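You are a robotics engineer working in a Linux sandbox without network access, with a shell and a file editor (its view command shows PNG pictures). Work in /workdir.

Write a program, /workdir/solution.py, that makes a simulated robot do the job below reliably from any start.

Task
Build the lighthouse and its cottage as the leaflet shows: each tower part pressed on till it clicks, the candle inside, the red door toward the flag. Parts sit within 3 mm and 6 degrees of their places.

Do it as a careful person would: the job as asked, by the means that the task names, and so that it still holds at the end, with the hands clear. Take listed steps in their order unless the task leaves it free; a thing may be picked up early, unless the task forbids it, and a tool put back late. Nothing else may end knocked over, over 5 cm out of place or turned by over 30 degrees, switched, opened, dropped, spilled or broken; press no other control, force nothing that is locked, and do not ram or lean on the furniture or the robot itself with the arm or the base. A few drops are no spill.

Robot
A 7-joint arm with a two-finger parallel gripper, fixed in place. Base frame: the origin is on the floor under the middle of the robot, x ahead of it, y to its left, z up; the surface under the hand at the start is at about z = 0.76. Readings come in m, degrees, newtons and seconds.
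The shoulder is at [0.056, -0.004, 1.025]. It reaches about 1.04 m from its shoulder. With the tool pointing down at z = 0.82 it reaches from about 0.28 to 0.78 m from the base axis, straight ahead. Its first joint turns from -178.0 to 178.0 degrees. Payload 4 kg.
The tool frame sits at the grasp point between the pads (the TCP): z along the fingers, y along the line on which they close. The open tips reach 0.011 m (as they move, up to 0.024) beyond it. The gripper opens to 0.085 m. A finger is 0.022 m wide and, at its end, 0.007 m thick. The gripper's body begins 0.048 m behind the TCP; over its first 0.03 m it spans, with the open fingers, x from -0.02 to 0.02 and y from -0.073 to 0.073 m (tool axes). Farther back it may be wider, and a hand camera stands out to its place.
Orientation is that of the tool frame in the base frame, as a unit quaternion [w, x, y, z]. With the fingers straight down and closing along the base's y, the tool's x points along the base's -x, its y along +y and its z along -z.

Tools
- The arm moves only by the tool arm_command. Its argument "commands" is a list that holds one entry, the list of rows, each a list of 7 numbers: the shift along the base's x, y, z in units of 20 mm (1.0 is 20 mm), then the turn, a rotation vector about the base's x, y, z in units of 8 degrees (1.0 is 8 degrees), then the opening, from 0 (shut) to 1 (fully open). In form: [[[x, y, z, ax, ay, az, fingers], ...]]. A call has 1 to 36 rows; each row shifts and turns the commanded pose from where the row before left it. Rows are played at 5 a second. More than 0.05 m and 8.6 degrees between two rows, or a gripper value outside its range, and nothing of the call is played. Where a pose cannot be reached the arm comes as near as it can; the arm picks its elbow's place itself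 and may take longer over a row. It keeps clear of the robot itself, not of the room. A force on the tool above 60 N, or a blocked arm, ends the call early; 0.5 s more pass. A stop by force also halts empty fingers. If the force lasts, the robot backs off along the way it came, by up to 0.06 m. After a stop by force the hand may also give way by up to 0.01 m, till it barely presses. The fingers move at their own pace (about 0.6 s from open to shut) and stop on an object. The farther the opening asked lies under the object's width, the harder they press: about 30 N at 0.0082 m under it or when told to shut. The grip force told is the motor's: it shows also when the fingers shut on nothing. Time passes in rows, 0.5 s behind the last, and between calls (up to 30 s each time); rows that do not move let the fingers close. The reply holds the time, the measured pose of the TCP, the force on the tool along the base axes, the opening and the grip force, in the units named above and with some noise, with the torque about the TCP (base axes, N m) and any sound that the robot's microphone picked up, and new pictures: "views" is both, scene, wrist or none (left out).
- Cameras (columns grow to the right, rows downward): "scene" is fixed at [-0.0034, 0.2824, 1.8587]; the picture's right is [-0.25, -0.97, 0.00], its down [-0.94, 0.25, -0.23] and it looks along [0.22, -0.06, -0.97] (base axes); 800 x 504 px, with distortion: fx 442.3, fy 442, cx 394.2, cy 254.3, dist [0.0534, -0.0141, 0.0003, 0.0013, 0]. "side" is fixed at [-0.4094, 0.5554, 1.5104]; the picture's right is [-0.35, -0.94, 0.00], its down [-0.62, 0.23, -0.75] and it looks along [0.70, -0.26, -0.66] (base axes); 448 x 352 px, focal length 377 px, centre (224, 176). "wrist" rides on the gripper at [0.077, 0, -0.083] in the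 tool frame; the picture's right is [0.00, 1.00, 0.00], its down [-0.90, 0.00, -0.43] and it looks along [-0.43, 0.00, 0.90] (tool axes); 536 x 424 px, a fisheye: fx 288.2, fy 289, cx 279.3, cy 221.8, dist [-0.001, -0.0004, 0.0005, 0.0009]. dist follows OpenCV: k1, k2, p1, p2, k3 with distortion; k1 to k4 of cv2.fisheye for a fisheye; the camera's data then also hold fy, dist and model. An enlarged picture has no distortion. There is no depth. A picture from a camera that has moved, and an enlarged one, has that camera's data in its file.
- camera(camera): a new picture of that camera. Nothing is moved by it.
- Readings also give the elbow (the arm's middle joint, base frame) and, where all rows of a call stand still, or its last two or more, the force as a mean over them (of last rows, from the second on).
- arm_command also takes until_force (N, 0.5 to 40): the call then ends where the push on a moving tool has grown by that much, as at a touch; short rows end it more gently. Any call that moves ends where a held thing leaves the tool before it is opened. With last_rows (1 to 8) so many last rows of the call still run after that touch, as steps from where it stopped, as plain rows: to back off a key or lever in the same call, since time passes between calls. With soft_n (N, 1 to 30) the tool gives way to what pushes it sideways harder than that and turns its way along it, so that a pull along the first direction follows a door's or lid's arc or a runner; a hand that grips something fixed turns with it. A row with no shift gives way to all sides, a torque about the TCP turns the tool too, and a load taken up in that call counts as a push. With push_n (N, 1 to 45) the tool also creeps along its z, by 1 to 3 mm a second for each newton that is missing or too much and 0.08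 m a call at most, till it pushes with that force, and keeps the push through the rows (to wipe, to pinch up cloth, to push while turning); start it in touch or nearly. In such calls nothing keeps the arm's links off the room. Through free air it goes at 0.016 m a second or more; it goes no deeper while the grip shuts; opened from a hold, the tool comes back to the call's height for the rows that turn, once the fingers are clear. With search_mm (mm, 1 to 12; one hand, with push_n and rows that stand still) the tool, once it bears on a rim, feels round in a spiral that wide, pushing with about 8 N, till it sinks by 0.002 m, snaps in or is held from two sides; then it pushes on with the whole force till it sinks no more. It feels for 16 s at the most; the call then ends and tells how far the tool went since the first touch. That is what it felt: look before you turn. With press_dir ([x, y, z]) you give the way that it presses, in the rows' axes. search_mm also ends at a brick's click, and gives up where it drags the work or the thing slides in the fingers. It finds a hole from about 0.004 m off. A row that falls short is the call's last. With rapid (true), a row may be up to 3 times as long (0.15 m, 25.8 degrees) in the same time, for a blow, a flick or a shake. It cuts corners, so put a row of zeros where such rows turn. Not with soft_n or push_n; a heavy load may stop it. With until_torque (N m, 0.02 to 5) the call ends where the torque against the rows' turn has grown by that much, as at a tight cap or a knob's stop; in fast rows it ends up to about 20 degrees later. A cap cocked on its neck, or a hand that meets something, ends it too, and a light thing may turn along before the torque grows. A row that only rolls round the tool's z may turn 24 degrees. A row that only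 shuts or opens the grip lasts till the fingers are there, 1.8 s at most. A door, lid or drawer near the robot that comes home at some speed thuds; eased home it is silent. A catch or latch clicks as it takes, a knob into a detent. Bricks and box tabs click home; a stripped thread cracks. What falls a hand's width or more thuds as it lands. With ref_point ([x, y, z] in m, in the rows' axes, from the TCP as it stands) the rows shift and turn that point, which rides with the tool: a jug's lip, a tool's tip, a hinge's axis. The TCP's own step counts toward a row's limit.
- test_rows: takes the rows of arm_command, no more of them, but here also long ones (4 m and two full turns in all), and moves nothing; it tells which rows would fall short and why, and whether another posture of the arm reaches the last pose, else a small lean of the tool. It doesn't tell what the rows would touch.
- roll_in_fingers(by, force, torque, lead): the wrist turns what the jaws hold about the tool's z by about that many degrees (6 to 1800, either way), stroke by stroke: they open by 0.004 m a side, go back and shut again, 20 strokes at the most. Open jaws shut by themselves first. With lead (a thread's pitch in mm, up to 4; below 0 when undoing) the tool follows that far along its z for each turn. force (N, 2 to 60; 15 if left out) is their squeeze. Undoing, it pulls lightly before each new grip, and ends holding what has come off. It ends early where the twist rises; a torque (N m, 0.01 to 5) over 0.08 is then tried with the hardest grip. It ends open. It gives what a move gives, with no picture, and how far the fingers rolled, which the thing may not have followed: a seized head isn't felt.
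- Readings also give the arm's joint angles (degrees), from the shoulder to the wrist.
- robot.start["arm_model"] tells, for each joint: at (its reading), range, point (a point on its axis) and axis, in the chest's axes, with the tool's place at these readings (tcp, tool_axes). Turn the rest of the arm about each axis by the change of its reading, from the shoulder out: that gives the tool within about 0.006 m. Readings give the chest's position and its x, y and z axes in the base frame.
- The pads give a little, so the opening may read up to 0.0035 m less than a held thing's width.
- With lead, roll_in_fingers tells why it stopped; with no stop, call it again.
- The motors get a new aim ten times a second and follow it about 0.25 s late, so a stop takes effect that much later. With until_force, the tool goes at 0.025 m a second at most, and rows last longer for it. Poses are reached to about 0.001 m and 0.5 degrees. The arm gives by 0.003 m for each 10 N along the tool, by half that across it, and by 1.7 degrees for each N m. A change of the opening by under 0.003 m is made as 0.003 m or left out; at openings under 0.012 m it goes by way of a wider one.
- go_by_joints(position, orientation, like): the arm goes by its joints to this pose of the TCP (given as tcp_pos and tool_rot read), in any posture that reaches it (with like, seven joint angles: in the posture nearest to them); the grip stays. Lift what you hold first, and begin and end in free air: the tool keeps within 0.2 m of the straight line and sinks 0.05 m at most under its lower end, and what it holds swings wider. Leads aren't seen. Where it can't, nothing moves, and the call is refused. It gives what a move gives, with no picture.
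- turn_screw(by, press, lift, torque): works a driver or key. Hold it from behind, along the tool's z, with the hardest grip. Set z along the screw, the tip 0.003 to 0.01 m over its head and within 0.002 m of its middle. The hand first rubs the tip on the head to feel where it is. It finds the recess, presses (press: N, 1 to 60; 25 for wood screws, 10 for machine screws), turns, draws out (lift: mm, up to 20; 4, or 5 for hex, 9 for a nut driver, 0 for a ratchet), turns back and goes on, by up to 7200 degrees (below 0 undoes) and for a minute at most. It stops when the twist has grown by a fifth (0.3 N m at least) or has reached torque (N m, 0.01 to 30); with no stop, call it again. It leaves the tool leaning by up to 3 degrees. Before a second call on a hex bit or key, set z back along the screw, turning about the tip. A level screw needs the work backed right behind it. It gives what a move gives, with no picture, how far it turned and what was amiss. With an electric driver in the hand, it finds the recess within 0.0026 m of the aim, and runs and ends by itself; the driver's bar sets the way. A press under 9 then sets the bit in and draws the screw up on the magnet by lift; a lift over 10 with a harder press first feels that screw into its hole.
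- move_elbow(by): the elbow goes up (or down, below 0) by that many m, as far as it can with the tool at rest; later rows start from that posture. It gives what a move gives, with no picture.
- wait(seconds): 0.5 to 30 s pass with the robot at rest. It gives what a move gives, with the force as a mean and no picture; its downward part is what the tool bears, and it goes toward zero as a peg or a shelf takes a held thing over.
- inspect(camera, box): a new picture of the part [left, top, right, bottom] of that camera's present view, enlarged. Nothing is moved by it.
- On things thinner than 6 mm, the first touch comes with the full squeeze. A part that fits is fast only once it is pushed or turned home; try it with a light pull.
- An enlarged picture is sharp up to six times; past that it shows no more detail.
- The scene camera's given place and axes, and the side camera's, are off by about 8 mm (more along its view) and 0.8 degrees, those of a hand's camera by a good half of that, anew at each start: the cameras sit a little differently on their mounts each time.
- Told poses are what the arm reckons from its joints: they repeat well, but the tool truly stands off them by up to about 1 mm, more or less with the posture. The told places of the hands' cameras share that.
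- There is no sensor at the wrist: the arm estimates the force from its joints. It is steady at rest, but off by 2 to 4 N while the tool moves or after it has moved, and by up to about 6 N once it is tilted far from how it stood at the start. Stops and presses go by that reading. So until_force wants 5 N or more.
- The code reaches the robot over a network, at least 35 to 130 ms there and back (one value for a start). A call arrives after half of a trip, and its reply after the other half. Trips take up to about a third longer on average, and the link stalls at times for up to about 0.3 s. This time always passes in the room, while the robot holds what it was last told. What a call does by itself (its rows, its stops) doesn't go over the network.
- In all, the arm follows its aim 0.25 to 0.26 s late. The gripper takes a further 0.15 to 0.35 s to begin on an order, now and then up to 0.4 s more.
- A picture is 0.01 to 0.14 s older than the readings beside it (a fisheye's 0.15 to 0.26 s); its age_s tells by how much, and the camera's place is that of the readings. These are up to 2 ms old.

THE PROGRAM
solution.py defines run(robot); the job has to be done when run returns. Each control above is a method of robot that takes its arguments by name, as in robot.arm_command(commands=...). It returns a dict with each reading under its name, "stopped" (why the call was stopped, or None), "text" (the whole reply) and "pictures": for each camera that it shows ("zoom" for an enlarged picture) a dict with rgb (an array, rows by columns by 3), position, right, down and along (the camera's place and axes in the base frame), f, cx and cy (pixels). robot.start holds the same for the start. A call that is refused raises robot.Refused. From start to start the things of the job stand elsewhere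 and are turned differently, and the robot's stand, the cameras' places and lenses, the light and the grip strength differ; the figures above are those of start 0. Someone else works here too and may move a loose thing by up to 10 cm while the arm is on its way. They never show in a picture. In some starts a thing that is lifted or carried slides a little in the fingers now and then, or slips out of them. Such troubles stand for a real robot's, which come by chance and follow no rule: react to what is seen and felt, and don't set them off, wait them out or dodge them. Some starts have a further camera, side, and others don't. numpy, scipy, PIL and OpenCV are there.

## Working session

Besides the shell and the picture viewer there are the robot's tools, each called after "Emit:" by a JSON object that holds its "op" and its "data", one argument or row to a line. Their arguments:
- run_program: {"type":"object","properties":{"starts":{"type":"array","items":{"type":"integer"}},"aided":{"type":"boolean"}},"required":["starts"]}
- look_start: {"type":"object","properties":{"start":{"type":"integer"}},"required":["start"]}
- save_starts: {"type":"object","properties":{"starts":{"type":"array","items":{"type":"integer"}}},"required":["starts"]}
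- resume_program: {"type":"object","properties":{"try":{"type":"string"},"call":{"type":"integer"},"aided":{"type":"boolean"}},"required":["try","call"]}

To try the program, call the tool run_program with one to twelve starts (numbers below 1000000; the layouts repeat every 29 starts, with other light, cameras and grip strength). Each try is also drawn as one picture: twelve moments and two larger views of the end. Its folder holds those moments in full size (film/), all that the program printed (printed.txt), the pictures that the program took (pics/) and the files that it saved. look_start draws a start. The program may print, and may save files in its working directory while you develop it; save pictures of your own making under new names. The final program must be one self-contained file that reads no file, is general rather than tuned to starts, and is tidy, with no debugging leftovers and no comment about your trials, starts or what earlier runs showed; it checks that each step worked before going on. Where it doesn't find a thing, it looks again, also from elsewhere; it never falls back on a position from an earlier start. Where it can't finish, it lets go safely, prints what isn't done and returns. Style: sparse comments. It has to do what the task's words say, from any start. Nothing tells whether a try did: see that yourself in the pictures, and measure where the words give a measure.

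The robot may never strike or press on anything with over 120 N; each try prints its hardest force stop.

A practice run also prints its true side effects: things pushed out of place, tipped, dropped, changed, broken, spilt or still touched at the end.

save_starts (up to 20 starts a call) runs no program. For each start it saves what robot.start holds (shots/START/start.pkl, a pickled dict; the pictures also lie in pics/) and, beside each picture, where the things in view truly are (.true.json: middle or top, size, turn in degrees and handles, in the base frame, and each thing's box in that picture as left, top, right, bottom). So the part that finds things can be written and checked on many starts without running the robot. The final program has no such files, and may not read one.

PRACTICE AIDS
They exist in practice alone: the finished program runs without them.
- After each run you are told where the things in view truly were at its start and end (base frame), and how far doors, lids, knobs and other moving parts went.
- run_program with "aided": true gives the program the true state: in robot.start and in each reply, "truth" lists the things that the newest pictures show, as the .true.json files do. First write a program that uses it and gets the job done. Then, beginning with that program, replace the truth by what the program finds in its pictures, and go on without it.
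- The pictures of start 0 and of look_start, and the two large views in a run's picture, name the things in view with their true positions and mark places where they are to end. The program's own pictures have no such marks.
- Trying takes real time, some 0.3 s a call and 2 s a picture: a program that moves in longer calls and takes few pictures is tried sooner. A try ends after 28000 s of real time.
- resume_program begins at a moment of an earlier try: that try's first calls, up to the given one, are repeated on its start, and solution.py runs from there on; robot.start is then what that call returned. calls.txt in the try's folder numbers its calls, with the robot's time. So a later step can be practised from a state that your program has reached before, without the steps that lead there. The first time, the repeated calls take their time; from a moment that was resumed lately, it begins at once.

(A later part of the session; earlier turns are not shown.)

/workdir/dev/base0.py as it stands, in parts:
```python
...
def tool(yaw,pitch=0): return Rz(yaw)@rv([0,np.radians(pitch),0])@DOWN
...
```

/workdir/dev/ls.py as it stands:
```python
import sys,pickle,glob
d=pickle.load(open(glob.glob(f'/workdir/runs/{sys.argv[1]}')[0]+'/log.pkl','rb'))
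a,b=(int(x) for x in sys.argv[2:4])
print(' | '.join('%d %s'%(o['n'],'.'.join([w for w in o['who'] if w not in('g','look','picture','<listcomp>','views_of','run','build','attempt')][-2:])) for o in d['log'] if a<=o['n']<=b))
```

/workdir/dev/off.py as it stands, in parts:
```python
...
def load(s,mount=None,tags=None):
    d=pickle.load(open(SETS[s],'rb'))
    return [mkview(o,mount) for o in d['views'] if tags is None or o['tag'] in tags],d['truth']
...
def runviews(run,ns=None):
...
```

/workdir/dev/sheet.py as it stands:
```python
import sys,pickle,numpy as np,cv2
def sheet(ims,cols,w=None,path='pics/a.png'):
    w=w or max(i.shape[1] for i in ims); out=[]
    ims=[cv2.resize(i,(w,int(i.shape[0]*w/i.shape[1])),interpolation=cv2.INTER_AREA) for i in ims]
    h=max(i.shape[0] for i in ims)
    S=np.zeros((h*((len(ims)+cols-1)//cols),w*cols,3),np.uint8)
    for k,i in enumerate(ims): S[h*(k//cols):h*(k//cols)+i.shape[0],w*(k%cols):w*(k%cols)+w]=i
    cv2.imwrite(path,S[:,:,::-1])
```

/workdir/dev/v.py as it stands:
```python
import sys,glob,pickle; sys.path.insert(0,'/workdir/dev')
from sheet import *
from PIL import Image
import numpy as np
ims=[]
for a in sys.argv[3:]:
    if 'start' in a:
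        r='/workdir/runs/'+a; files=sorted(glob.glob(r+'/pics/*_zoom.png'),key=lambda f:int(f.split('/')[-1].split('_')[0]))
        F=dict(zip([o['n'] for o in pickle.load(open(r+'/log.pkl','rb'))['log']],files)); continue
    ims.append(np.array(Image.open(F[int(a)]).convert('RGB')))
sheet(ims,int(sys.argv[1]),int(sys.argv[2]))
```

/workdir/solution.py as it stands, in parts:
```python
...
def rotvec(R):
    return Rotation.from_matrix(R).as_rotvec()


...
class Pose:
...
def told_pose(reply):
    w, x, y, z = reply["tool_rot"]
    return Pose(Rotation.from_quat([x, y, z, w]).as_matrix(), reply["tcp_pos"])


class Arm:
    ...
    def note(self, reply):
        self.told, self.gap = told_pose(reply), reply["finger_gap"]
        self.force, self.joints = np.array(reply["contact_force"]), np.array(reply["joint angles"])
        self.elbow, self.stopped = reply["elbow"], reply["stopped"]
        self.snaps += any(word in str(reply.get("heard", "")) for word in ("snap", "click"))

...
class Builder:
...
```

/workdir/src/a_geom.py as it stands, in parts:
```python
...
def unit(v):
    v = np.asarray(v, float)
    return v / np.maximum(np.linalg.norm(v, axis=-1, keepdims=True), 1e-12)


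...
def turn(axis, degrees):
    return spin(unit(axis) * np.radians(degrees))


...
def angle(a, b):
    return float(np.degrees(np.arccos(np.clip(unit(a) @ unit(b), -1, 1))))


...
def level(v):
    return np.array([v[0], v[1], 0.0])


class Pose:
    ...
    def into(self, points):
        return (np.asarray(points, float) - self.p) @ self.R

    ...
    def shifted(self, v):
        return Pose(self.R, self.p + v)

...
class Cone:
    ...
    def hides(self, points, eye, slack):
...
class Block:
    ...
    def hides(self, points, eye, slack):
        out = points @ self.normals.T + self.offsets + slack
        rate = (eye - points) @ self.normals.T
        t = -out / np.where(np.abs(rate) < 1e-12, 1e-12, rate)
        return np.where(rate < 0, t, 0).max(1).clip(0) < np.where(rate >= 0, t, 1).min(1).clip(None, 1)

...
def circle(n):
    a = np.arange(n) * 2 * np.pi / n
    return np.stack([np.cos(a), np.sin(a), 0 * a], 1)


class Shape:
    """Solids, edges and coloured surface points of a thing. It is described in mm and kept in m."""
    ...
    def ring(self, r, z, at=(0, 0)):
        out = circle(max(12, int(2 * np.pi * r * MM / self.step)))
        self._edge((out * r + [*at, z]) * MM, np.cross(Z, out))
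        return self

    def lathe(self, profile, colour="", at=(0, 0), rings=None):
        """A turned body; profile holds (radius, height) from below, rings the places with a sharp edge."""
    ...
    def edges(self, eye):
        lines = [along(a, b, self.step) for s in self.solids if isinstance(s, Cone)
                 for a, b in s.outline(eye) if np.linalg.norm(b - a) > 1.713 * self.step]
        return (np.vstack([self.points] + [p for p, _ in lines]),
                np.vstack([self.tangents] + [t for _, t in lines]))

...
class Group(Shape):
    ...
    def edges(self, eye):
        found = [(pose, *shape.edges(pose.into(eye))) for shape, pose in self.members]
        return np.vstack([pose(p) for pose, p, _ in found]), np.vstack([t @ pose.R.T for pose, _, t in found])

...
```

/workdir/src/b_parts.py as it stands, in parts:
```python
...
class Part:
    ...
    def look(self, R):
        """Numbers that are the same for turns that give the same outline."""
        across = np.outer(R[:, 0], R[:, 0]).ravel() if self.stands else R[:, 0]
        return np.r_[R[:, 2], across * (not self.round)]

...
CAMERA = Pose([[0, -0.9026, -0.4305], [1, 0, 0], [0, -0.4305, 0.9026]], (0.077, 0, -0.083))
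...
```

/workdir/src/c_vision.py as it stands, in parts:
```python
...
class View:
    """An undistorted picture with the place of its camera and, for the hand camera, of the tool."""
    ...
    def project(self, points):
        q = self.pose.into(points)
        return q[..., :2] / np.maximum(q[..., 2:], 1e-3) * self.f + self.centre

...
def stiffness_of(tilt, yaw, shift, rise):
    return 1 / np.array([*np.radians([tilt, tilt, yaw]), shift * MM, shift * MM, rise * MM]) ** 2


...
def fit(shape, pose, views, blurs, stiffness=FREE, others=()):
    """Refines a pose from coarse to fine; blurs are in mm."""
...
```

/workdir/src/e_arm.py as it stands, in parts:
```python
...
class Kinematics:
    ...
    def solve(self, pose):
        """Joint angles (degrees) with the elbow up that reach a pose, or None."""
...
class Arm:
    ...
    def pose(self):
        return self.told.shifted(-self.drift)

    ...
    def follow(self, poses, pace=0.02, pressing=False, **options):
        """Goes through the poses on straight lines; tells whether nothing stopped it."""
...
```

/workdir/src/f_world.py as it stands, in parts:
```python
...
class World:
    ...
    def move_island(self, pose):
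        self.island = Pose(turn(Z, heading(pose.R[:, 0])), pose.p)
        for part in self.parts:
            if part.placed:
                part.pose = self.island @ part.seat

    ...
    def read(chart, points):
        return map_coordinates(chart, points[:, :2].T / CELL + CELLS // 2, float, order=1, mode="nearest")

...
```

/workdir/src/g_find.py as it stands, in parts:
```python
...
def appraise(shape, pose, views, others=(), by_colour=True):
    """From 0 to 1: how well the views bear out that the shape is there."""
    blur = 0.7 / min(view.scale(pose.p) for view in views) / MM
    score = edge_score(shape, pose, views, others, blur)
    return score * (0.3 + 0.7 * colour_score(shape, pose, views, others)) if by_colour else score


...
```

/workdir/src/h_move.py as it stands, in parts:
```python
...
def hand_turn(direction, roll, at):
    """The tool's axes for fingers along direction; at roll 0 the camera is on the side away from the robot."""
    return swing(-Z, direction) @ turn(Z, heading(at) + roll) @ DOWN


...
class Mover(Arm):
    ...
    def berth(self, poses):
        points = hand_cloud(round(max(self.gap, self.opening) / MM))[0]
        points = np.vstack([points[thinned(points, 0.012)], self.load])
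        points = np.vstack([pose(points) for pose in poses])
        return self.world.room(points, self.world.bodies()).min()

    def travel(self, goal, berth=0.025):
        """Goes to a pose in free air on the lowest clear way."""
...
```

View /workdir/start0/pics/000_scene.png

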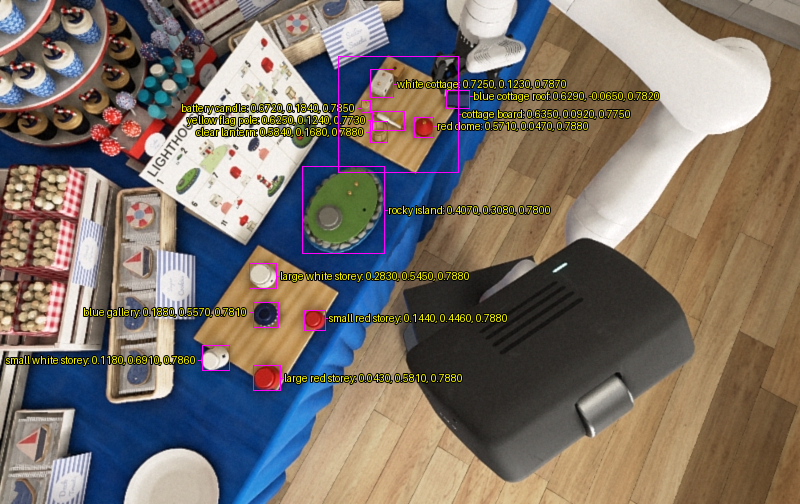

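```bash
cd /workdir && ls runs/011_start6 runs/011_start6/film; cat dev/rz2.py; grep -v '^$' runs/011_start6/printed.txt | grep -v "grasp change\|island True" | cut -c1-150 | sed -n 25,130p
```

```text
runs/011_start6:
calls.txt
film
film.png
log.pkl
pics
printed.txt
solution.py

runs/011_start6/film:
00_0s.png
01_40s.png
02_103s.png
03_144s.png
04_204s.png
05_281s.png
06_434s.png
07_602s.png
08_785s.png
09_919s.png
10_1080s.png
11_1229s.png
__name__='x'
exec(open('/workdir/dev/rz.py').read())
K={p.name:p for p in kit()}; ims=[]
def sets2(part):
    out=[]
    for s in sorted(SETS):
        w,m=mkworld(s); V,T=load(s,m,(tname(part),)); t=T[tname(part)]
        if len(V)>=2 and t['tilt']<1 and t['foot_top_z'][0]>.766:
            b=w.boards[1]
            p=Pose(None,[*t['centre'][:2],b.p[2]]); p=fit(part.shape,p,V,(3,2,1.5,1,.7,.5,.3),stiffness_of(.01,5,5,.01)); out.append((p,V))
    print(part.name,len(out)); return out
for n,rm,h in(('lantern',24,41),('dome',28,40)):
    ims.append(show(K[n].shape,sets2(K[n]),rm,h))
ims.append(show(K['large white storey'].shape,sets_of('011_start6',K['large white storey']),31,41))
H=max(i.shape[0] for i in ims); from PIL import Image
Image.fromarray(np.hstack([np.pad(i,((H-i.shape[0],0),(0,10),(0,0))) for i in ims])).save('pics/a.png')
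 121  209  confirm roof True d[-0.5  1.2 -0.1] tilt 0.5/0 yaw 118/118.0 0.56
 121  209  to_seat w60 pitch 0 tip [0. 0. 2.] | tilt 0 roll 19 op 78 c0.00 | tilt 0 roll 5 op 78 c0.00 | 0.52 0.1s
 127  218  reach d[-0.6  1.2 -0. ] tilt 0.1/0 yaw 118/118.0 tool err [-0.1  0.2 -0.3] F [0.5 0.4 1.3] q [ 5. 57. -9. 62.  8. 61. 14.]
 128  221  took gap 60.2
 140  235  lined up [ 0.3 -0.8 11.6] 0.1 F [-1.  -0.6  0.6]
 141  237    arm_command stopped: stopped in row 6: the force on the tool changed by as much as was asked; the commanded pos heard: None F [-1.2, -0.3
 141  237  slid False [ 0.1 -0.1  5.8] F [-1.2 -0.3  0.7]
 151  247  lined up [ 0.3 -0.  11. ] 0.3 F [-0.2 -0.8 -0.8]
 152  249    arm_command stopped: stopped in row 5: the force on the tool changed by as much as was asked; the commanded pos heard: None F [-0.6, -1.0
 152  249  slid False [ 0.6 -0.1  6.9] F [-0.6 -1.   0.4]
 164  261  lined up [-0.7 -0.4 10.3] 0.3 F [-0.9  0.7 -0.4]
 165  263  slid True [-0.1 -0.  -0. ] F [-2.6 -0.4  5.7]
 169  267  on_seat True [ 0.1 -0.2 -1. ] yaw 179.6 0.69 d[-0.2  0.7 -0.8] tilt 0.7/0 yaw 135/135.0
 169  267 == large white storey
 175  276  confirm large white storey True d[-0.1  1.3  0.8] tilt 0.2/0 yaw 18/107.0 0.57
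 175  276  to_seat w56 pitch 0 tip [ 0.  0. 10.] | tilt 0 roll -29 op 74 c0.00 | tilt 0 roll 11 op 74 c0.06 | 0.53 0.1s
 183  286  reach d[-0.1  1.3  0.8] tilt 0.1/0 yaw 18/107.0 tool err [-0.1 -0.5  0.2] F [ 0.9 -1.   0. ] q [ 61.  55. -13.  66.  13.  60. -42.]
 184  288  took gap 56.3
 196  300  lined up [-0.2 -0.  11.5] 0.2 F [-0.5 -0.1 -0.1]
 197  302  slid True [ 0.  -0.6  1.3] F [-2.8  0.6  5.3]
 199  305    arm_command stopped: None heard: snap F [-7.1, -5.2, 24.9] gap 0.0563
 199  305  press True [-0.2 -0.3  0. ] F [-7.1 -5.2 24.9]
 203  309  on_seat True [-0.1  0.2 -0.1] yaw 90.0 0.70 d[-0.3  1.7  0.1] tilt 0.2/0 yaw 46/134.0
 203  309 == large red storey
 209  318  confirm large red storey True d[ 0.6  1.8 -0.5] tilt 17.3/17 yaw -4/-73.0 0.57
 209  318  to_seat w52 pitch 0 tip [ 0.  0. 10.] | tilt 17 roll -41 op 70 c0.00 | tilt 0 roll -4 op 70 c0.00 | 0.60 0.1s
 217  331  reach d[ 0.5  1.7 -0.4] tilt 17.5/17 yaw -5/-73.0 tool err [-0.2  0.4 -0.6] F [-2.1  0.   0. ] q [104.  43.  10.  97.  14.  31. -67.]
 218  333  took gap 51.8
 230  346  lined up [ 0.2 -0.4 11.6] 0.3 F [-1.7 -0.8  0.8]
 231  348    arm_command stopped: stopped in row 8: the force on the tool changed by as much as was asked; the commanded pos heard: None F [-1.3, -1.4
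 231  348  slid True [ 0.2 -0.2  1.7] F [-1.3 -1.4  1.3]
 233  351    arm_command stopped: None heard: snap F [-6.4, -8.8, 26.5] gap 0.0518
 233  351  press True [-0.  -0.5  0.4] F [-6.4 -8.8 26.5]
 237  355  on_seat True [0.5 0.2 0.5] yaw 45.0 0.63 d[-0.   1.3  0.3] tilt 0.3/0 yaw 1/-69.0
 237  355 == small white storey
 243  364  confirm small white storey True d[0.4 0.9 0.8] tilt 0.1/0 yaw 87/-5.0 0.58
 243  364  to_seat w48 pitch 0 tip [ 0.  0. 10.] | tilt 0 roll 14 op 66 c0.00 | tilt 0 roll -4 op 66 c0.00 | 0.43 0.1s
 251  376  reach d[0.4 0.8 1.1] tilt 0.4/0 yaw 87/-5.0 tool err [ 0.4 -0.1 -0.5] F [-2.2 -0.7  0.3] q [ 72.  66. -18.  41.  17.  74.   3.]
 252  378  took gap 48.3
 264  390  lined up [ 0.6 -0.2 11. ] 0.2 F [-1.2 -0.3 -0.3]
 265  392    arm_command stopped: stopped in row 8: the force on the tool changed by as much as was asked; the commanded pos heard: None F [-1.0, -1.2
 265  392  slid True [-0.7 -0.   1.5] F [-1.  -1.2  0.7]
 266  394    arm_command stopped: None heard: snap, pop F [-4.2, -6.2, 18.9] gap 0.0483
 266  394  press True [0.  0.1 0.1] F [-4.2 -6.2 18.9]
 267  395    arm_command stopped: None heard: snap F [-0.9, -0.5, 0.1] gap 0.0483
 270  398  on_seat True [ 0.1 -0.1  0.3] yaw 90.0 0.61 d[-0.1  1.6  0.3] tilt 0.3/0 yaw 46/-47.0
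 270  398 == small red storey
 276  408  confirm small red storey True d[ 1.2  0.4 -0.3] tilt 17.7/18 yaw -4/-9.0 0.55
 276  408  to_seat w44 pitch 0 tip [ 0.  0. 10.] | tilt 18 roll -63 op 62 c0.00 | tilt 0 roll -4 op 62 c0.00 | 0.64 0.1s
 282  417  reach d[ 1.2  0.4 -0.3] tilt 17.8/18 yaw -4/-9.0 tool err [ 0.3 -0.1  0.2] F [-1.1 -0.6 -1.7] q [120.  58.  35.  69. -14.  54. -66.]
 283  419  took gap 44.2
 293  432  lined up [-0.2 -0.2 10.5] 0.2 F [-0.2 -0.1 -0.1]
 294  434    arm_command stopped: stopped in row 6: the force on the tool changed by as much as was asked; the commanded pos heard: None F [-0.1, -1.4
 294  434  slid False [ 0.  -0.   5.3] F [-0.1 -1.4 -0.4]
 306  444  lined up [ 0.5  0.2 10.8] 0.3 F [-1.6 -0.1  0.3]
 307  447    arm_command stopped: stopped in row 7: the force on the tool changed by as much as was asked; the commanded pos heard: None F [-2.1, -0.1
 307  447  slid True [0.  0.4 1. ] F [-2.1 -0.1  1.8]
 309  450    arm_command stopped: None heard: snap, pop, pop F [-6.8, -5.7, 25.5] gap 0.0442
 309  450  press True [ 0.6  0.4 -0.1] F [-6.8 -5.7 25.5]
 310  451    arm_command stopped: None heard: snap, snap F [-2.9, -0.5, 1.0] gap 0.0442
 313  454  on_seat True [-0.3  0.1 -0.1] yaw 60.0 0.63 d[-0.4  1.9  0.2] tilt 0.3/0 yaw 16/11.0
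 313  454 == gallery
 319  464  confirm gallery True d[ 0.5  1.6 -0.8] tilt 0.6/0 yaw 0/-38.0 0.41
 319  464  to_seat w58 pitch 0 tip [0. 0. 5.] | tilt 1 roll 6 op 76 c0.00 | tilt 0 roll -4 op 76 c0.00 | 0.74 0.1s
 326  475  reach d[ 0.4  1.4 -0.4] tilt 0.4/0 yaw -0/-38.0 tool err [ 0.3 -0.1 -0.1] F [-0.2 -0.5  0.8] q [ 85.  65. -13.  44.  13.  71.  -4.]
 327  477  took gap 57.6
 338  491  lined up [ 0.1  0.1 10.8] 0.3 F [-1.6  0.3 -0.1]
 339  493    arm_command stopped: stopped in row 6: the force on the tool changed by as much as was asked; the commanded pos heard: None F [-2.9, -0.4
 339  493  slid False [-1.2 -1.4  4.1] F [-2.9 -0.4 -0.1]
 349  503  lined up [-0.   0.3 10.5] 0.2 F [-0.3  0.7 -0.2]
 350  505    arm_command stopped: stopped in row 6: the force on the tool changed by as much as was asked; the commanded pos heard: None F [-0.6, 0.3,
 350  505  slid False [-0.1 -0.3  4.7] F [-0.6  0.3  0.3]
 361  516  lined up [-0.1 -0.2 11.1] 0.2 F [-1.4 -0.2 -0.3]
 362  518    arm_command stopped: stopped in row 7: the force on the tool changed by as much as was asked; the commanded pos heard: None F [-2.6, -1.1
 362  518  slid False [-0.2  0.2  4.4] F [-2.6 -1.1  0.3]
 363  520 TROUBLE in attempt : it does not go on
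 367  529    arm_command stopped: stopped in row 10: the force on the tool changed by as much as was asked; the commanded po heard: None F [-1.4, 0.4,
 370  533 == gallery
 376  541  confirm gallery True d[ 0.1  0.8 -0.9] tilt 0.6/0 yaw -0/-37.0 0.41
 376  541  to_seat w58 pitch 0 tip [0. 0. 5.] | tilt 1 roll -24 op 76 c0.00 | tilt 0 roll -4 op 76 c0.00 | 0.77 0.0s
 385  552  reach d[-0.   0.7 -0.6] tilt 0.6/0 yaw -0/-37.0 tool err [-0.1 -0.  -0.7] F [-0.2  0.6 -0.7] q [ 86.  64.  -8.  47.   8.  70. -32.]
 386  554  took gap 57.6
 395  566  lined up [-0.3  0.2 10.6] 0.5 F [ 0.6 -0.6 -0.3]
 396  568    arm_command stopped: stopped in row 6: the force on the tool changed by as much as was asked; the commanded pos heard: None F [-0.1, -0.2
 396  568  slid False [0.7 1.  5.2] F [-0.1 -0.2  0.7]
 407  579  lined up [-0.2  0.1 10.9] 0.3 F [-0.6 -0.8 -0.5]
 408  581    arm_command stopped: stopped in row 6: the force on the tool changed by as much as was asked; the commanded pos heard: None F [-0.7, -1.1
 408  581  slid False [-0.4 -0.2  4.8] F [-0.7 -1.1  0.1]
 420  593  lined up [-0.1 -0.2 10.5] 0.4 F [ 0.1  0.2 -1.8]
 421  595    arm_command stopped: stopped in row 6: the force on the tool changed by as much as was asked; the commanded pos heard: None F [-0.5, 0.0,
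 421  595  slid False [-0.3 -0.6  4.9] F [-0.5  0.  -1.5]
 422  596 TROUBLE in attempt : it does not go on
 426  605    arm_command stopped: stopped in row 10: the force on the tool changed by as much as was asked; the commanded po heard: None F [0.7, -0.8,
 429  609 == gallery
 435  617  confirm gallery True d[ 0.8  1.8 -0.8] tilt 0.4/0 yaw 0/-38.0 0.40
 435  617  to_seat w58 pitch 0 tip [0. 0. 5.] | tilt 0 roll 36 op 76 c0.00 | tilt 0 roll -4 op 76 c0.00 | 0.79 0.0s
 440  626  reach d[ 0.8  1.6 -0.5] tilt 0.6/0 yaw -0/-38.0 tool err [ 0.1  0.3 -0.6] F [-1.4 -0.9  0.4] q [ 80.  66. -24.  47.  23.  72.  21.]
 441  628  took gap 57.3
 452  641  lined up [ 0.1 -0.2 11.2] 0.3 F [ 0.7  0.1 -1.1]
 453  643    arm_command stopped: stopped in row 7: the force on the tool changed by as much as was asked; the commanded pos heard: None F [0.0, -0.1,
 453  643  slid False [1.2 0.2 4.5] F [ 0.  -0.1  1.9]
 463  654  lined up [-0.1  0.  11.4] 0.3 F [-0.8 -0.7 -0.2]
 464  656    arm_command stopped: stopped in row 7: the force on the tool changed by as much as was asked; the commanded pos heard: None F [1.1, 0.7, 
 464  656  slid False [0.7 0.3 3.6] F [1.1 0.7 2.1]
 465  657    arm_command stopped: None heard: pop F [-1.0, -1.4, 0.1] gap 0.0573
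 476  668  lined up [-0.  -0.1 10.2] 0.3 F [0.7 0.8 0.6]
```

```bash
cd /workdir && cat dev/rz.py; python3 dev/ls.py 011_start6 313 345; tail -5 runs/011_start6/calls.txt | cut -c1-200; sed -n 305,311p runs/011_start6/calls.txt | cut -c1-200
```

```text
exec(open('/workdir/dev/off.py').read())
def rz(shape,sets,rmax,zs):
    rs=np.arange(0.5,rmax,.1); acc=np.zeros((len(zs),len(rs))); n=0
    c=circle(60)
    for pose,views in sets:
        for v in views:
            P=pose((c[None,None]*rs[None,:,None,None]+Z*zs[:,None,None,None])*MM); t=np.cross(Z,c)@pose.R.T
            uv=v.project(P); nr=unit(v.project(P+1e-4*t)-uv)[...,::-1]*[1,-1]
            a,l=v.contrast(uv.reshape(len(zs),-1,2),nr.reshape(len(zs),-1,2))
            net=np.maximum(a-3*l-1.5*v.noise,0); acc+=(net/(net+4)).reshape(len(zs),len(rs),-1).mean(2); n+=1
    return rs,acc/n
def show(shape,sets,rmax,h):
    zs=np.arange(-3,h+3,.1); rs,acc=rz(shape,sets,rmax,zs)
    im=cv2.applyColorMap((acc/acc.max()*255).astype(np.uint8)[::-1],cv2.COLORMAP_INFERNO)[...,::-1]; im=cv2.resize(im,None,fx=2,fy=2).copy()
    for p in np.unique(np.c_[np.hypot(*shape.points[:,:2].T),shape.points[:,2]].round(5),axis=0)*1e3:
        cv2.circle(im,(int((p[0]-.5)*20),int(im.shape[0]-(p[1]+3)*20)),4,(0,255,0),1)
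    for z in range(0,int(h)+3,5): cv2.putText(im,str(z),(2,int(im.shape[0]-(z+3)*20)+4),0,.45,(255,255,255))
    for r in range(5,int(rmax),5): cv2.putText(im,'|%d'%r,(int((r-.5)*20)-2,im.shape[0]-4),0,.45,(255,255,255))
    b=cv2.GaussianBlur(acc,(0,0),1); pk=np.argwhere((b==cv2.dilate(b,np.ones((9,9))))&(b>.3*b.max()))
    print(sorted([(round(float(b[i,j]),2),round(float(rs[j]),1),round(float(zs[i]),1)) for i,j in pk],reverse=True)[:14])
    return im
def sets_of(run,part,most=4):
    d=pickle.load(open(f'runs/{run}/log.pkl','rb'))['log']; out=[]; lines=open(f'runs/{run}/printed.txt').read().split('\n')
    for i,l in enumerate(lines):
        if f'confirm {part.name} True' in l and len(out)<most:
            n=int(l.split()[0]); k=[o['n'] for o in d].index(n); ns=[o['n'] for o in d[k-1:k+2]]
            V=list(runviews(run,ns).values()); t=V[0].T[tname(part)]
            p=Pose(None,[*t['centre'][:2],.7695]); p=fit(part.shape,p,V,(3,2,1.5,1,.7,.5,.3),stiffness_of(.01,5,5,.01)); out.append((p,V))
    return out
if __name__=='__main__':
  K={p.name:p for p in kit()}; ims=[]
  for n,rm,h in(('gallery',32,27),('candle',16,33)):
    ims.append(show(K[n].shape,sets_of('011_start6',K[n]),rm,h))
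  H=max(i.shape[0] for i in ims); from PIL import Image
  Image.fromarray(np.hstack([np.pad(i,((H-i.shape[0],0),(0,10),(0,0))) for i in ims])).save('pics/a.png')
313 on_seat | 316 locate.confirm | 319 locate.confirm | 322 take.reach_for | 331 fit_on.line_up | 332 line_up.look_at_load | 335 line_up.look_at_load | 343 fit_on.line_up | 344 line_up.look_at_load
915 1220.3 s arm_command
916 1221.9 s arm_command
917 1223.5 s arm_command
918 1223.7 s test_rows
919 1228.8 s arm_command
305 443.4 s arm_command
306 444.4 s arm_command
307 446.6 s arm_command
308 448.4 s arm_command
309 449.6 s arm_command
310 450.6 s arm_command
311 452.2 s arm_command
```

```bash
cd /workdir && python3 dev/v.py 3 520 011_start6 316 319 322 331 332 335
```

```text
(no output)
```

View /workdir/pics/a.png

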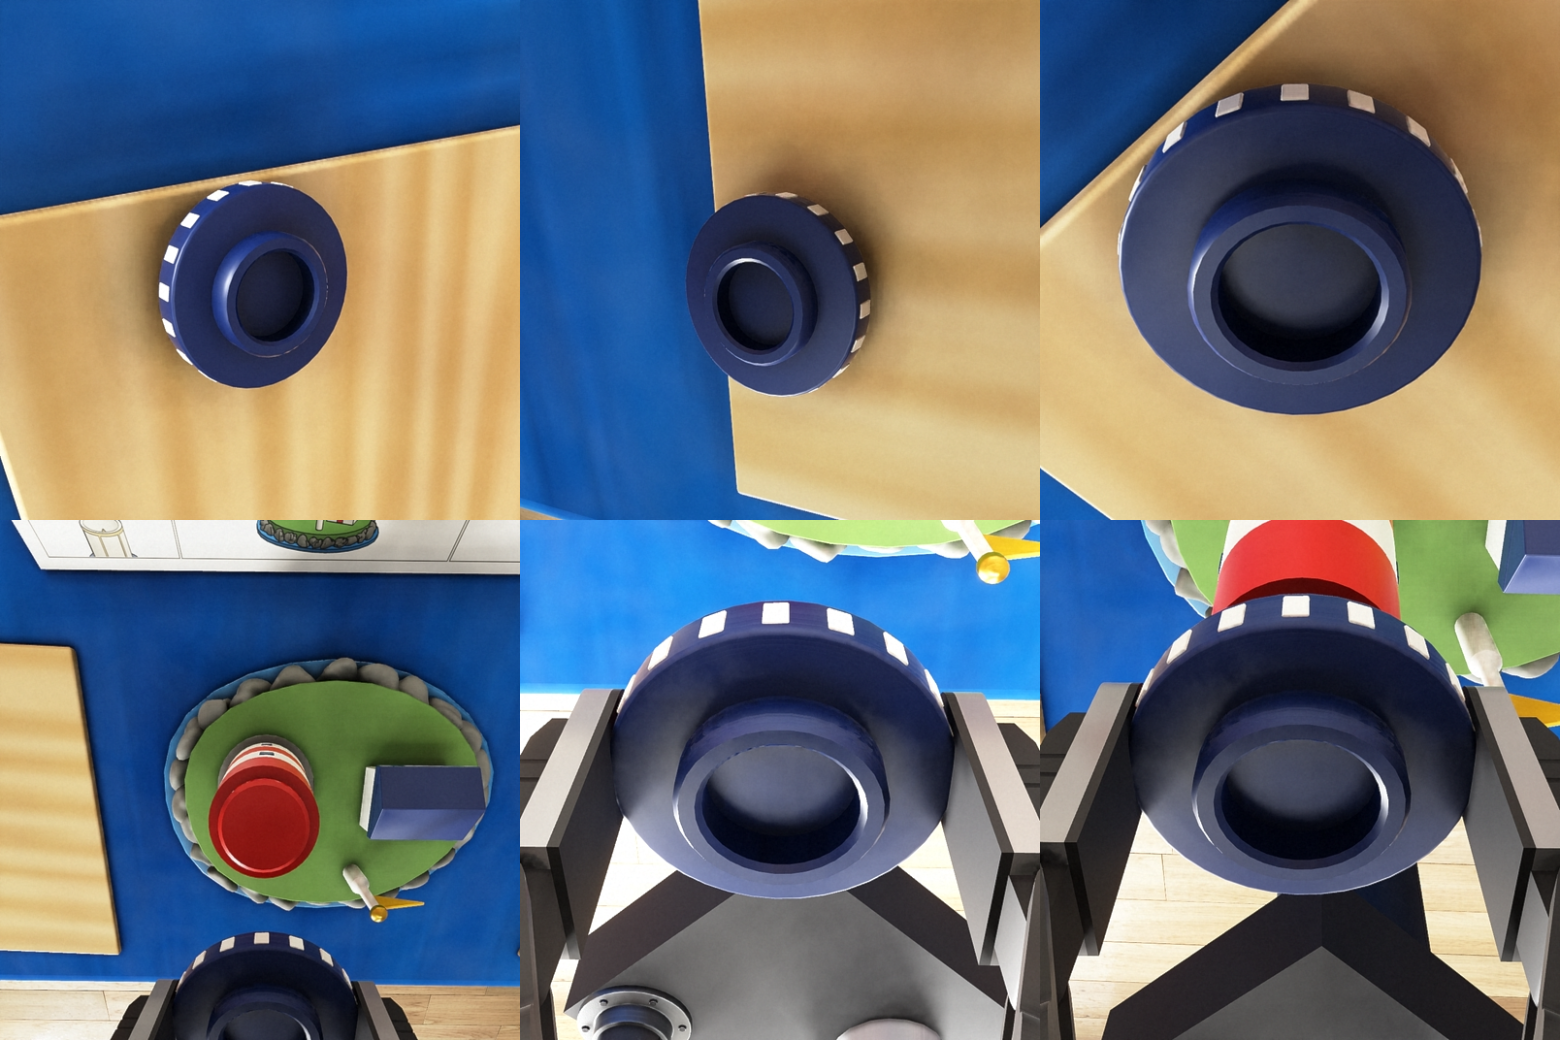

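```bash
cd /workdir && cat > dev/res.py <<'EOF'

import pickle,sys
np.set_printoptions(precision=1, suppress=True, linewidth=200)
class R2:
    def __init__(s,r,n):
        s.r=r; st=pickle.load(open(f'/workdir/shots/{n}/start.pkl','rb')); s.start=st; s.now=r.start
    def __getattr__(s,k): return getattr(s.r,k)
def resumed(robot,n,run,opening):
    r=R2(robot,n); b=Builder(r); a=b.arm; a.note(r.now); a.aim=a.told; a.opening=opening
    a.mount=Pose(*pickle.load(open(f'/workdir/runs/{run}/log.pkl','rb'))['mount'])
    return r,b,a
def brief(r,p0):
    print(r['clock'],'d',(np.array(r['tcp_pos'])-p0.p)*1e3,'rot',np.degrees(rotvec(told_pose(r).R@p0.R.T)),'F',r['contact_force'],'M',r['moment'],r.get('heard'),str(r['stopped'])[:80],flush=True)
EOF
cat > dev/x1.py <<'EOF'

def run(robot):
    r,b,a=resumed(robot,6,'011_start6',0); p0=a.told
    print(r.now['text'])
    for f in (10,20,26,30):
        rep=r.arm_command(commands=[[[0]*7]*10],push_n=f,soft_n=1); brief(rep,p0)
    print(rep['text'])
    rep=r.arm_command(commands=[[[0]*7]*10],push_n=2,soft_n=1); brief(rep,p0)
    rep=r.arm_command(commands=[[[0]*6+[.8]]*5]); brief(rep,p0)
EOF
cat > dev/exp.sh <<'EOF'
#!/bin/sh
cd /workdir; cat src/*.py dev/res.py dev/$1.py > solution.py; python3 -m py_compile solution.py
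EOF
chmod +x dev/exp.sh; dev/exp.sh x1
```

```text
(no output)
```

Emit:
{"op": "resume_program", "data": {
  "try": "011_start6",
  "call": 307,
  "aided": true
}}

```text
start 6: the program ran to its end; ended at 462 s after 6 calls; force stops 0; side effects: none; picture: runs/012_start6/film.png
truly, at the start (base frame, m): rocky island middle [0.415, 0.415, 0.78], turned -44.0 degrees; battery candle middle [0.476, 0.174, 0.785], turned 132.0 degrees; white cottage middle [0.624, 0.203, 0.787], turned -83.0 degrees; blue cottage roof middle [0.679, 0.101, 0.782], turned 118.0 degrees; yellow flag pole middle [0.698, 0.242, 0.773], turned 38.0 degrees; large white storey middle [0.296, 0.565, 0.788], turned 107.0 degrees; large red storey middle [0.068, 0.553, 0.787], turned -73.0 degrees; small white storey middle [0.207, 0.669, 0.788], turned -5.0 degrees; small red storey middle [0.001, 0.63, 0.786], turned -9.0 degrees; blue gallery middle [0.075, 0.676, 0.781], turned -38.0 degrees; clear lantern middle [0.534, 0.264, 0.785], turned 33.0 degrees; red dome middle [0.52, 0.123, 0.788], turned -162.0 degrees; cottage board middle [0.633, 0.158, 0.775], turned -47.0 degrees
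truly, at the end (base frame, m): rocky island middle [0.415, 0.415, 0.78], turned -44.0 degrees; battery candle middle [0.476, 0.174, 0.785], turned 132.0 degrees; white cottage middle [0.454, 0.385, 0.808], turned -45.0 degrees; blue cottage roof middle [0.454, 0.385, 0.833], turned 135.0 degrees; yellow flag pole middle [0.403, 0.356, 0.822], turned -46.0 degrees; large white storey middle [0.389, 0.457, 0.814], turned 134.0 degrees; large red storey middle [0.389, 0.457, 0.846], turned -69.0 degrees; small white storey middle [0.389, 0.457, 0.878], turned -47.0 degrees; small red storey middle [0.389, 0.457, 0.91], turned 11.0 degrees; blue gallery middle [0.075, 0.676, 0.781], turned -38.0 degrees; clear lantern middle [0.534, 0.264, 0.785], turned 33.0 degrees; red dome middle [0.52, 0.123, 0.788], turned -162.0 degrees; lighthouse leaflet middle [0.594, 0.565, 0.893], turned -45.0 degrees; tower board middle [0.177, 0.626, 0.764], turned -47.0 degrees; striped menu card middle [0.309, 0.813, 0.802], turned -10.0 degrees; wrapped lifebuoy biscuit middle [0.493, 0.855, 0.831], turned -9.0 degrees
clock: 446.6
tcp_pos: [0.3889, 0.4586, 0.925]
tool_rot: [0.014, 0.922, 0.387, 0.0]
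contact_force: [-2.1, -0.1, 1.8]
moment: [0.05, -0.08, 0.12]
finger_gap: 0.0442
finger_force: 40.6
joint angles: [61.1, 40.8, 11.8, 69.9, -6.6, 70.9, -4.3]
elbow: [0.1981, 0.239, 1.3419]
joints allow a turn about the tool's z of: [200.0, -210.0]
chest position: [-0.0001, -0.0001, 1.0246]
chest axes: [[1.0, 0.0, 0.0], [0.0, 1.0, 0.0], [0.0, 0.0, 1.0]]
stopped in row 7: the force on the tool changed by as much as was asked; the commanded pose now lies on the row's line, as far along as the tool got
449.2 d [ 0.2  0.  -0.2] rot [ 0.1 -0.2  0. ] F [-2.3, -0.7, 9.8] M [0.06, -0.1, 0.11] None None
451.8 d [ 0.  -0.5 -1.2] rot [ 0.6 -0.2  0. ] F [-2.7, 0.4, 19.3] M [0.03, -0.02, 0.17] snap None
454.4 d [-0.3 -0.5 -1.2] rot [ 0.7 -0.7  0. ] F [-2.3, 0.2, 26.0] M [0.0, -0.04, 0.15] None None
457.0 d [-0.3 -0.6 -1.3] rot [ 0.8 -1.   0. ] F [-2.6, 0.4, 28.9] M [0.01, -0.06, 0.15] None None
clock: 457.0
tcp_pos: [0.3886, 0.458, 0.9237]
tool_rot: [0.011, 0.922, 0.387, 0.011]
contact_force: [-2.6, 0.4, 28.9]
mean force: [-2.69, -0.06, 29.21]
moment: [0.01, -0.06, 0.15]
finger_gap: 0.0442
finger_force: 40.5
joint angles: [61.4, 39.9, 11.7, 72.0, -6.3, 68.4, -4.5]
elbow: [0.1951, 0.235, 1.3469]
joints allow a turn about the tool's z of: [200.0, -220.0]
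chest position: [-0.0005, -0.0005, 1.0246]
chest axes: [[1.0, 0.0, 0.0004], [0.0, 1.0, 0.0004], [-0.0004, -0.0004, 1.0]]
459.6 d [-0.3 -0.6 -1.2] rot [ 0.5 -0.9 -0.1] F [-1.1, 1.0, 1.1] M [0.04, -0.14, 0.22] None None
461.7 d [-0.4 -0.6 -1.2] rot [ 0.5 -0.9 -0.1] F [-1.7, 0.0, 0.5] M [-0.05, -0.2, 0.21] None None
```

```bash
cd /workdir && cat > dev/x1.py <<'EOF'

def run(robot):
    r,b,a=resumed(robot,6,'011_start6',0); p0=a.told
    for f in (10,20,26,30,2):
        rep=r.arm_command(commands=[[[0]*7]*10],push_n=f); brief(rep,p0)
    rep=r.arm_command(commands=[[[0]*6+[.8]]*5]); brief(rep,p0)
    a.note(rep); a.aim=a.told; a.opening=.068
    a.follow([a.pose.shifted(Z*.08)])
    w=b.world; w.island=Pose(turn(Z,-44),[.415,.415,.79])
    for p in w.parts[:7]: p.placed=True
    w.move_island(w.island); a.opening=.085
    import PIL.Image
    out=[]
    for name,c in dict(gallery=[.075,.676,.781],candle=[.476,.174,.785],lantern=[.534,.264,.785],dome=[.52,.123,.788]).items():
        c=np.array(c); o=unit(level(c))
        for side in (Z*.35-o, Z*.5+np.cross(Z,o)*(1 if name=='gallery' else -1)-.5*o):
            for lift in (0,.15,.3,.5):
                back=unit(side+Z*lift); R=hand_turn(-back,0,c)@turn(Y,12); pose=Pose(R,c+back*.22-R@CAMERA.p)
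                if a.model.solve(pose) is not None and a.berth([pose])>.04: break
            else: print(name,'no'); continue
            try: a.follow([a.pose.shifted(Z*max(0,.98-a.pose.p[2]))]); a.travel(Pose(pose.R,level(pose.p)+Z*max(.98,pose.p[2]))); a.travel(pose)
            except Trouble as e: print(e); continue
            v=a.look(c,.045); print(name,lift,angle(back,Z))
            out.append((name,v.rgb,v.f,v.centre,v.pose.R,v.pose.p,v.tool.R,v.tool.p))
    pickle.dump(out,open('side.pkl','wb'))
EOF
dev/exp.sh x1
```

```text
(no output)
```

Emit:
{"op": "resume_program", "data": {
  "try": "011_start6",
  "call": 307,
  "aided": true
}}

```text
start 6: the program ran to its end; ended at 477 s after 22 calls; force stops 0; side effects: none; picture: runs/013_start6/film.png
truly, at the start (base frame, m): rocky island middle [0.415, 0.415, 0.78], turned -44.0 degrees; battery candle middle [0.476, 0.174, 0.785], turned 132.0 degrees; white cottage middle [0.624, 0.203, 0.787], turned -83.0 degrees; blue cottage roof middle [0.679, 0.101, 0.782], turned 118.0 degrees; yellow flag pole middle [0.698, 0.242, 0.773], turned 38.0 degrees; large white storey middle [0.296, 0.565, 0.788], turned 107.0 degrees; large red storey middle [0.068, 0.553, 0.787], turned -73.0 degrees; small white storey middle [0.207, 0.669, 0.788], turned -5.0 degrees; small red storey middle [0.001, 0.63, 0.786], turned -9.0 degrees; blue gallery middle [0.075, 0.676, 0.781], turned -38.0 degrees; clear lantern middle [0.534, 0.264, 0.785], turned 33.0 degrees; red dome middle [0.52, 0.123, 0.788], turned -162.0 degrees; cottage board middle [0.633, 0.158, 0.775], turned -47.0 degrees
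truly, at the end (base frame, m): rocky island middle [0.415, 0.415, 0.78], turned -44.0 degrees; battery candle middle [0.476, 0.174, 0.785], turned 132.0 degrees; white cottage middle [0.454, 0.385, 0.808], turned -45.0 degrees; blue cottage roof middle [0.455, 0.385, 0.833], turned 135.0 degrees; yellow flag pole middle [0.403, 0.356, 0.822], turned -46.0 degrees; large white storey middle [0.389, 0.457, 0.813], turned 134.0 degrees; large red storey middle [0.389, 0.457, 0.845], turned -69.0 degrees; small white storey middle [0.389, 0.457, 0.878], turned -47.0 degrees; small red storey middle [0.389, 0.457, 0.91], turned 11.0 degrees; blue gallery middle [0.075, 0.676, 0.781], turned -38.0 degrees; clear lantern middle [0.534, 0.264, 0.785], turned 33.0 degrees; red dome middle [0.52, 0.123, 0.788], turned -162.0 degrees; tower board middle [0.177, 0.626, 0.764], turned -47.0 degrees; striped menu card middle [0.309, 0.813, 0.802], turned -10.0 degrees; wrapped whale biscuit middle [0.141, 0.916, 0.813], turned -9.0 degrees; wrapped whale biscuit middle [0.143, 0.917, 0.795], turned -11.0 degrees
449.2 d [ 0.4  0.2 -0.2] rot [0. 0. 0.] F [-3.6, -2.2, 10.5] M [0.03, -0.07, 0.1] None None
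451.8 d [ 0.5  0.2 -0.4] rot [ 0.  -0.1  0. ] F [-5.3, -4.5, 19.5] M [-0.07, -0.02, 0.12] None None
454.4 d [ 0.7  0.3 -1.3] rot [ 0.1 -0.1  0. ] F [-6.4, -5.8, 25.7] M [-0.17, -0.08, 0.11] snap, pop None
457.0 d [ 0.7  0.2 -1.4] rot [ 0.3 -0.2  0. ] F [-7.1, -6.0, 29.7] M [-0.17, -0.02, 0.14] None None
459.5 d [ 0.3  0.3 -1.2] rot [0. 0. 0.] F [-1.7, 0.1, 1.5] M [0.12, -0.26, 0.13] None None
461.7 d [ 0.2  0.2 -1.7] rot [0. 0. 0.] F [-1.5, -0.2, 1.0] M [-0.03, -0.25, 0.14] None None
gallery 0.5 49.63546342690264
gallery no
candle no
the arm finds no way
lantern no
the arm finds no way
dome no
the arm finds no way
```

```bash
cd /workdir && ls runs/013_start6/pics; python3 - <<'EOF'
import pickle,glob
from PIL import Image
d=pickle.load(open('/workdir/runs/013_start6/side.pkl','rb'))
Image.fromarray(d[0][1]).save('/workdir/pics/a.png'); print(d[0][1].shape)
EOF
ls pics | head -50
```

```text
361_zoom.json
361_zoom.png
(536, 536, 3)
a.png
b.png
```

View /workdir/pics/a.png

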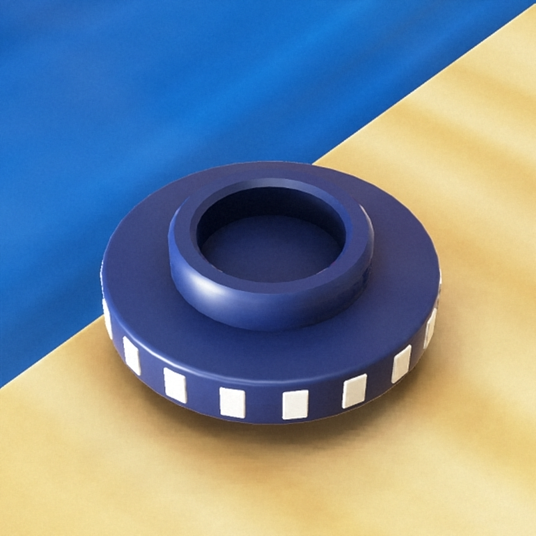

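```bash
cd /workdir && cat dev/lib.py | head -40; cat > dev/g6.py <<'EOF'
exec(open('/workdir/dev/off.py').read())
from PIL import Image
import sys; sys.path.insert(0,'dev')
from sheet import *
name,rgb,f,c,R,p,tR,tp=pickle.load(open('runs/013_start6/side.pkl','rb'))[0]
v=View(dict(rgb=rgb,f=f,cx=c[0],cy=c[1],right=R[:,0],down=R[:,1],along=R[:,2],position=p))
def G():
    s=Shape().lathe([(21,0),(21,3),(29,9),(29,17),(28,18),(17,18),(17,23.8),(15.8,25)],'navy',rings=[0,2,3,6,7])
    return s.ring(13.4,25).ring(12.4,24).ring(12.4,18)
S=G()
V=runviews('011_start6',[316,319,322,332])
pose=fit(S,Pose(None,[.075,.677,.769]),[v,V[316],V[319],V[322]],(3,2,1.5,1,.7,.5,.3,.2),stiffness_of(.01,5,5,5)); print(pose.p*1e3)
def draw(v,pose,S):
    im=cv2.resize(v.rgb,None,fx=1.5,fy=1.5); im=(255*(im/255)**.6).astype(np.uint8)
    pts,t=S.edges(pose.into(v.pose.p)); h=S.hides(pts,pose.into(v.pose.p))
    for q,k in zip(v.project(pose(pts)),h):
        if not k: cv2.circle(im,tuple(((q+.5)*1.5-.5).round().astype(int)),1,(0,255,0),-1)
    return im
ims=[]
for u in (v,V[322]):
    q=fit(S,pose,[u],(.7,.5,.3,.2),stiffness_of(.01,5,5,5)); print(q.p*1e3,appraise(S,q,[u])); ims.append(draw(u,q,S))
sheet(ims,2,800)
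EOF
python3 dev/g6.py
```

```text
import sys,pickle,json,glob
sys.path.insert(0,'/workdir/dev')
from sheet import sheet
def draw(shape,pose,v,img=None,k=1,col=(0,255,0)):
    img=cv2.resize(v.rgb,None,fx=k,fy=k,interpolation=cv2.INTER_CUBIC) if img is None else img
    for p in trace(shape,pose,v)[1]: cv2.circle(img,tuple(np.round(((p+.5)*k-.5)*16).astype(np.int32)),14,col,-1,cv2.LINE_AA,4)
    return img
[ 74.39 675.44 769.66]
[ 74.33 674.   770.37] 0.4166120024780541
[ 74.35 675.74 770.91] 0.4146774126162032
```

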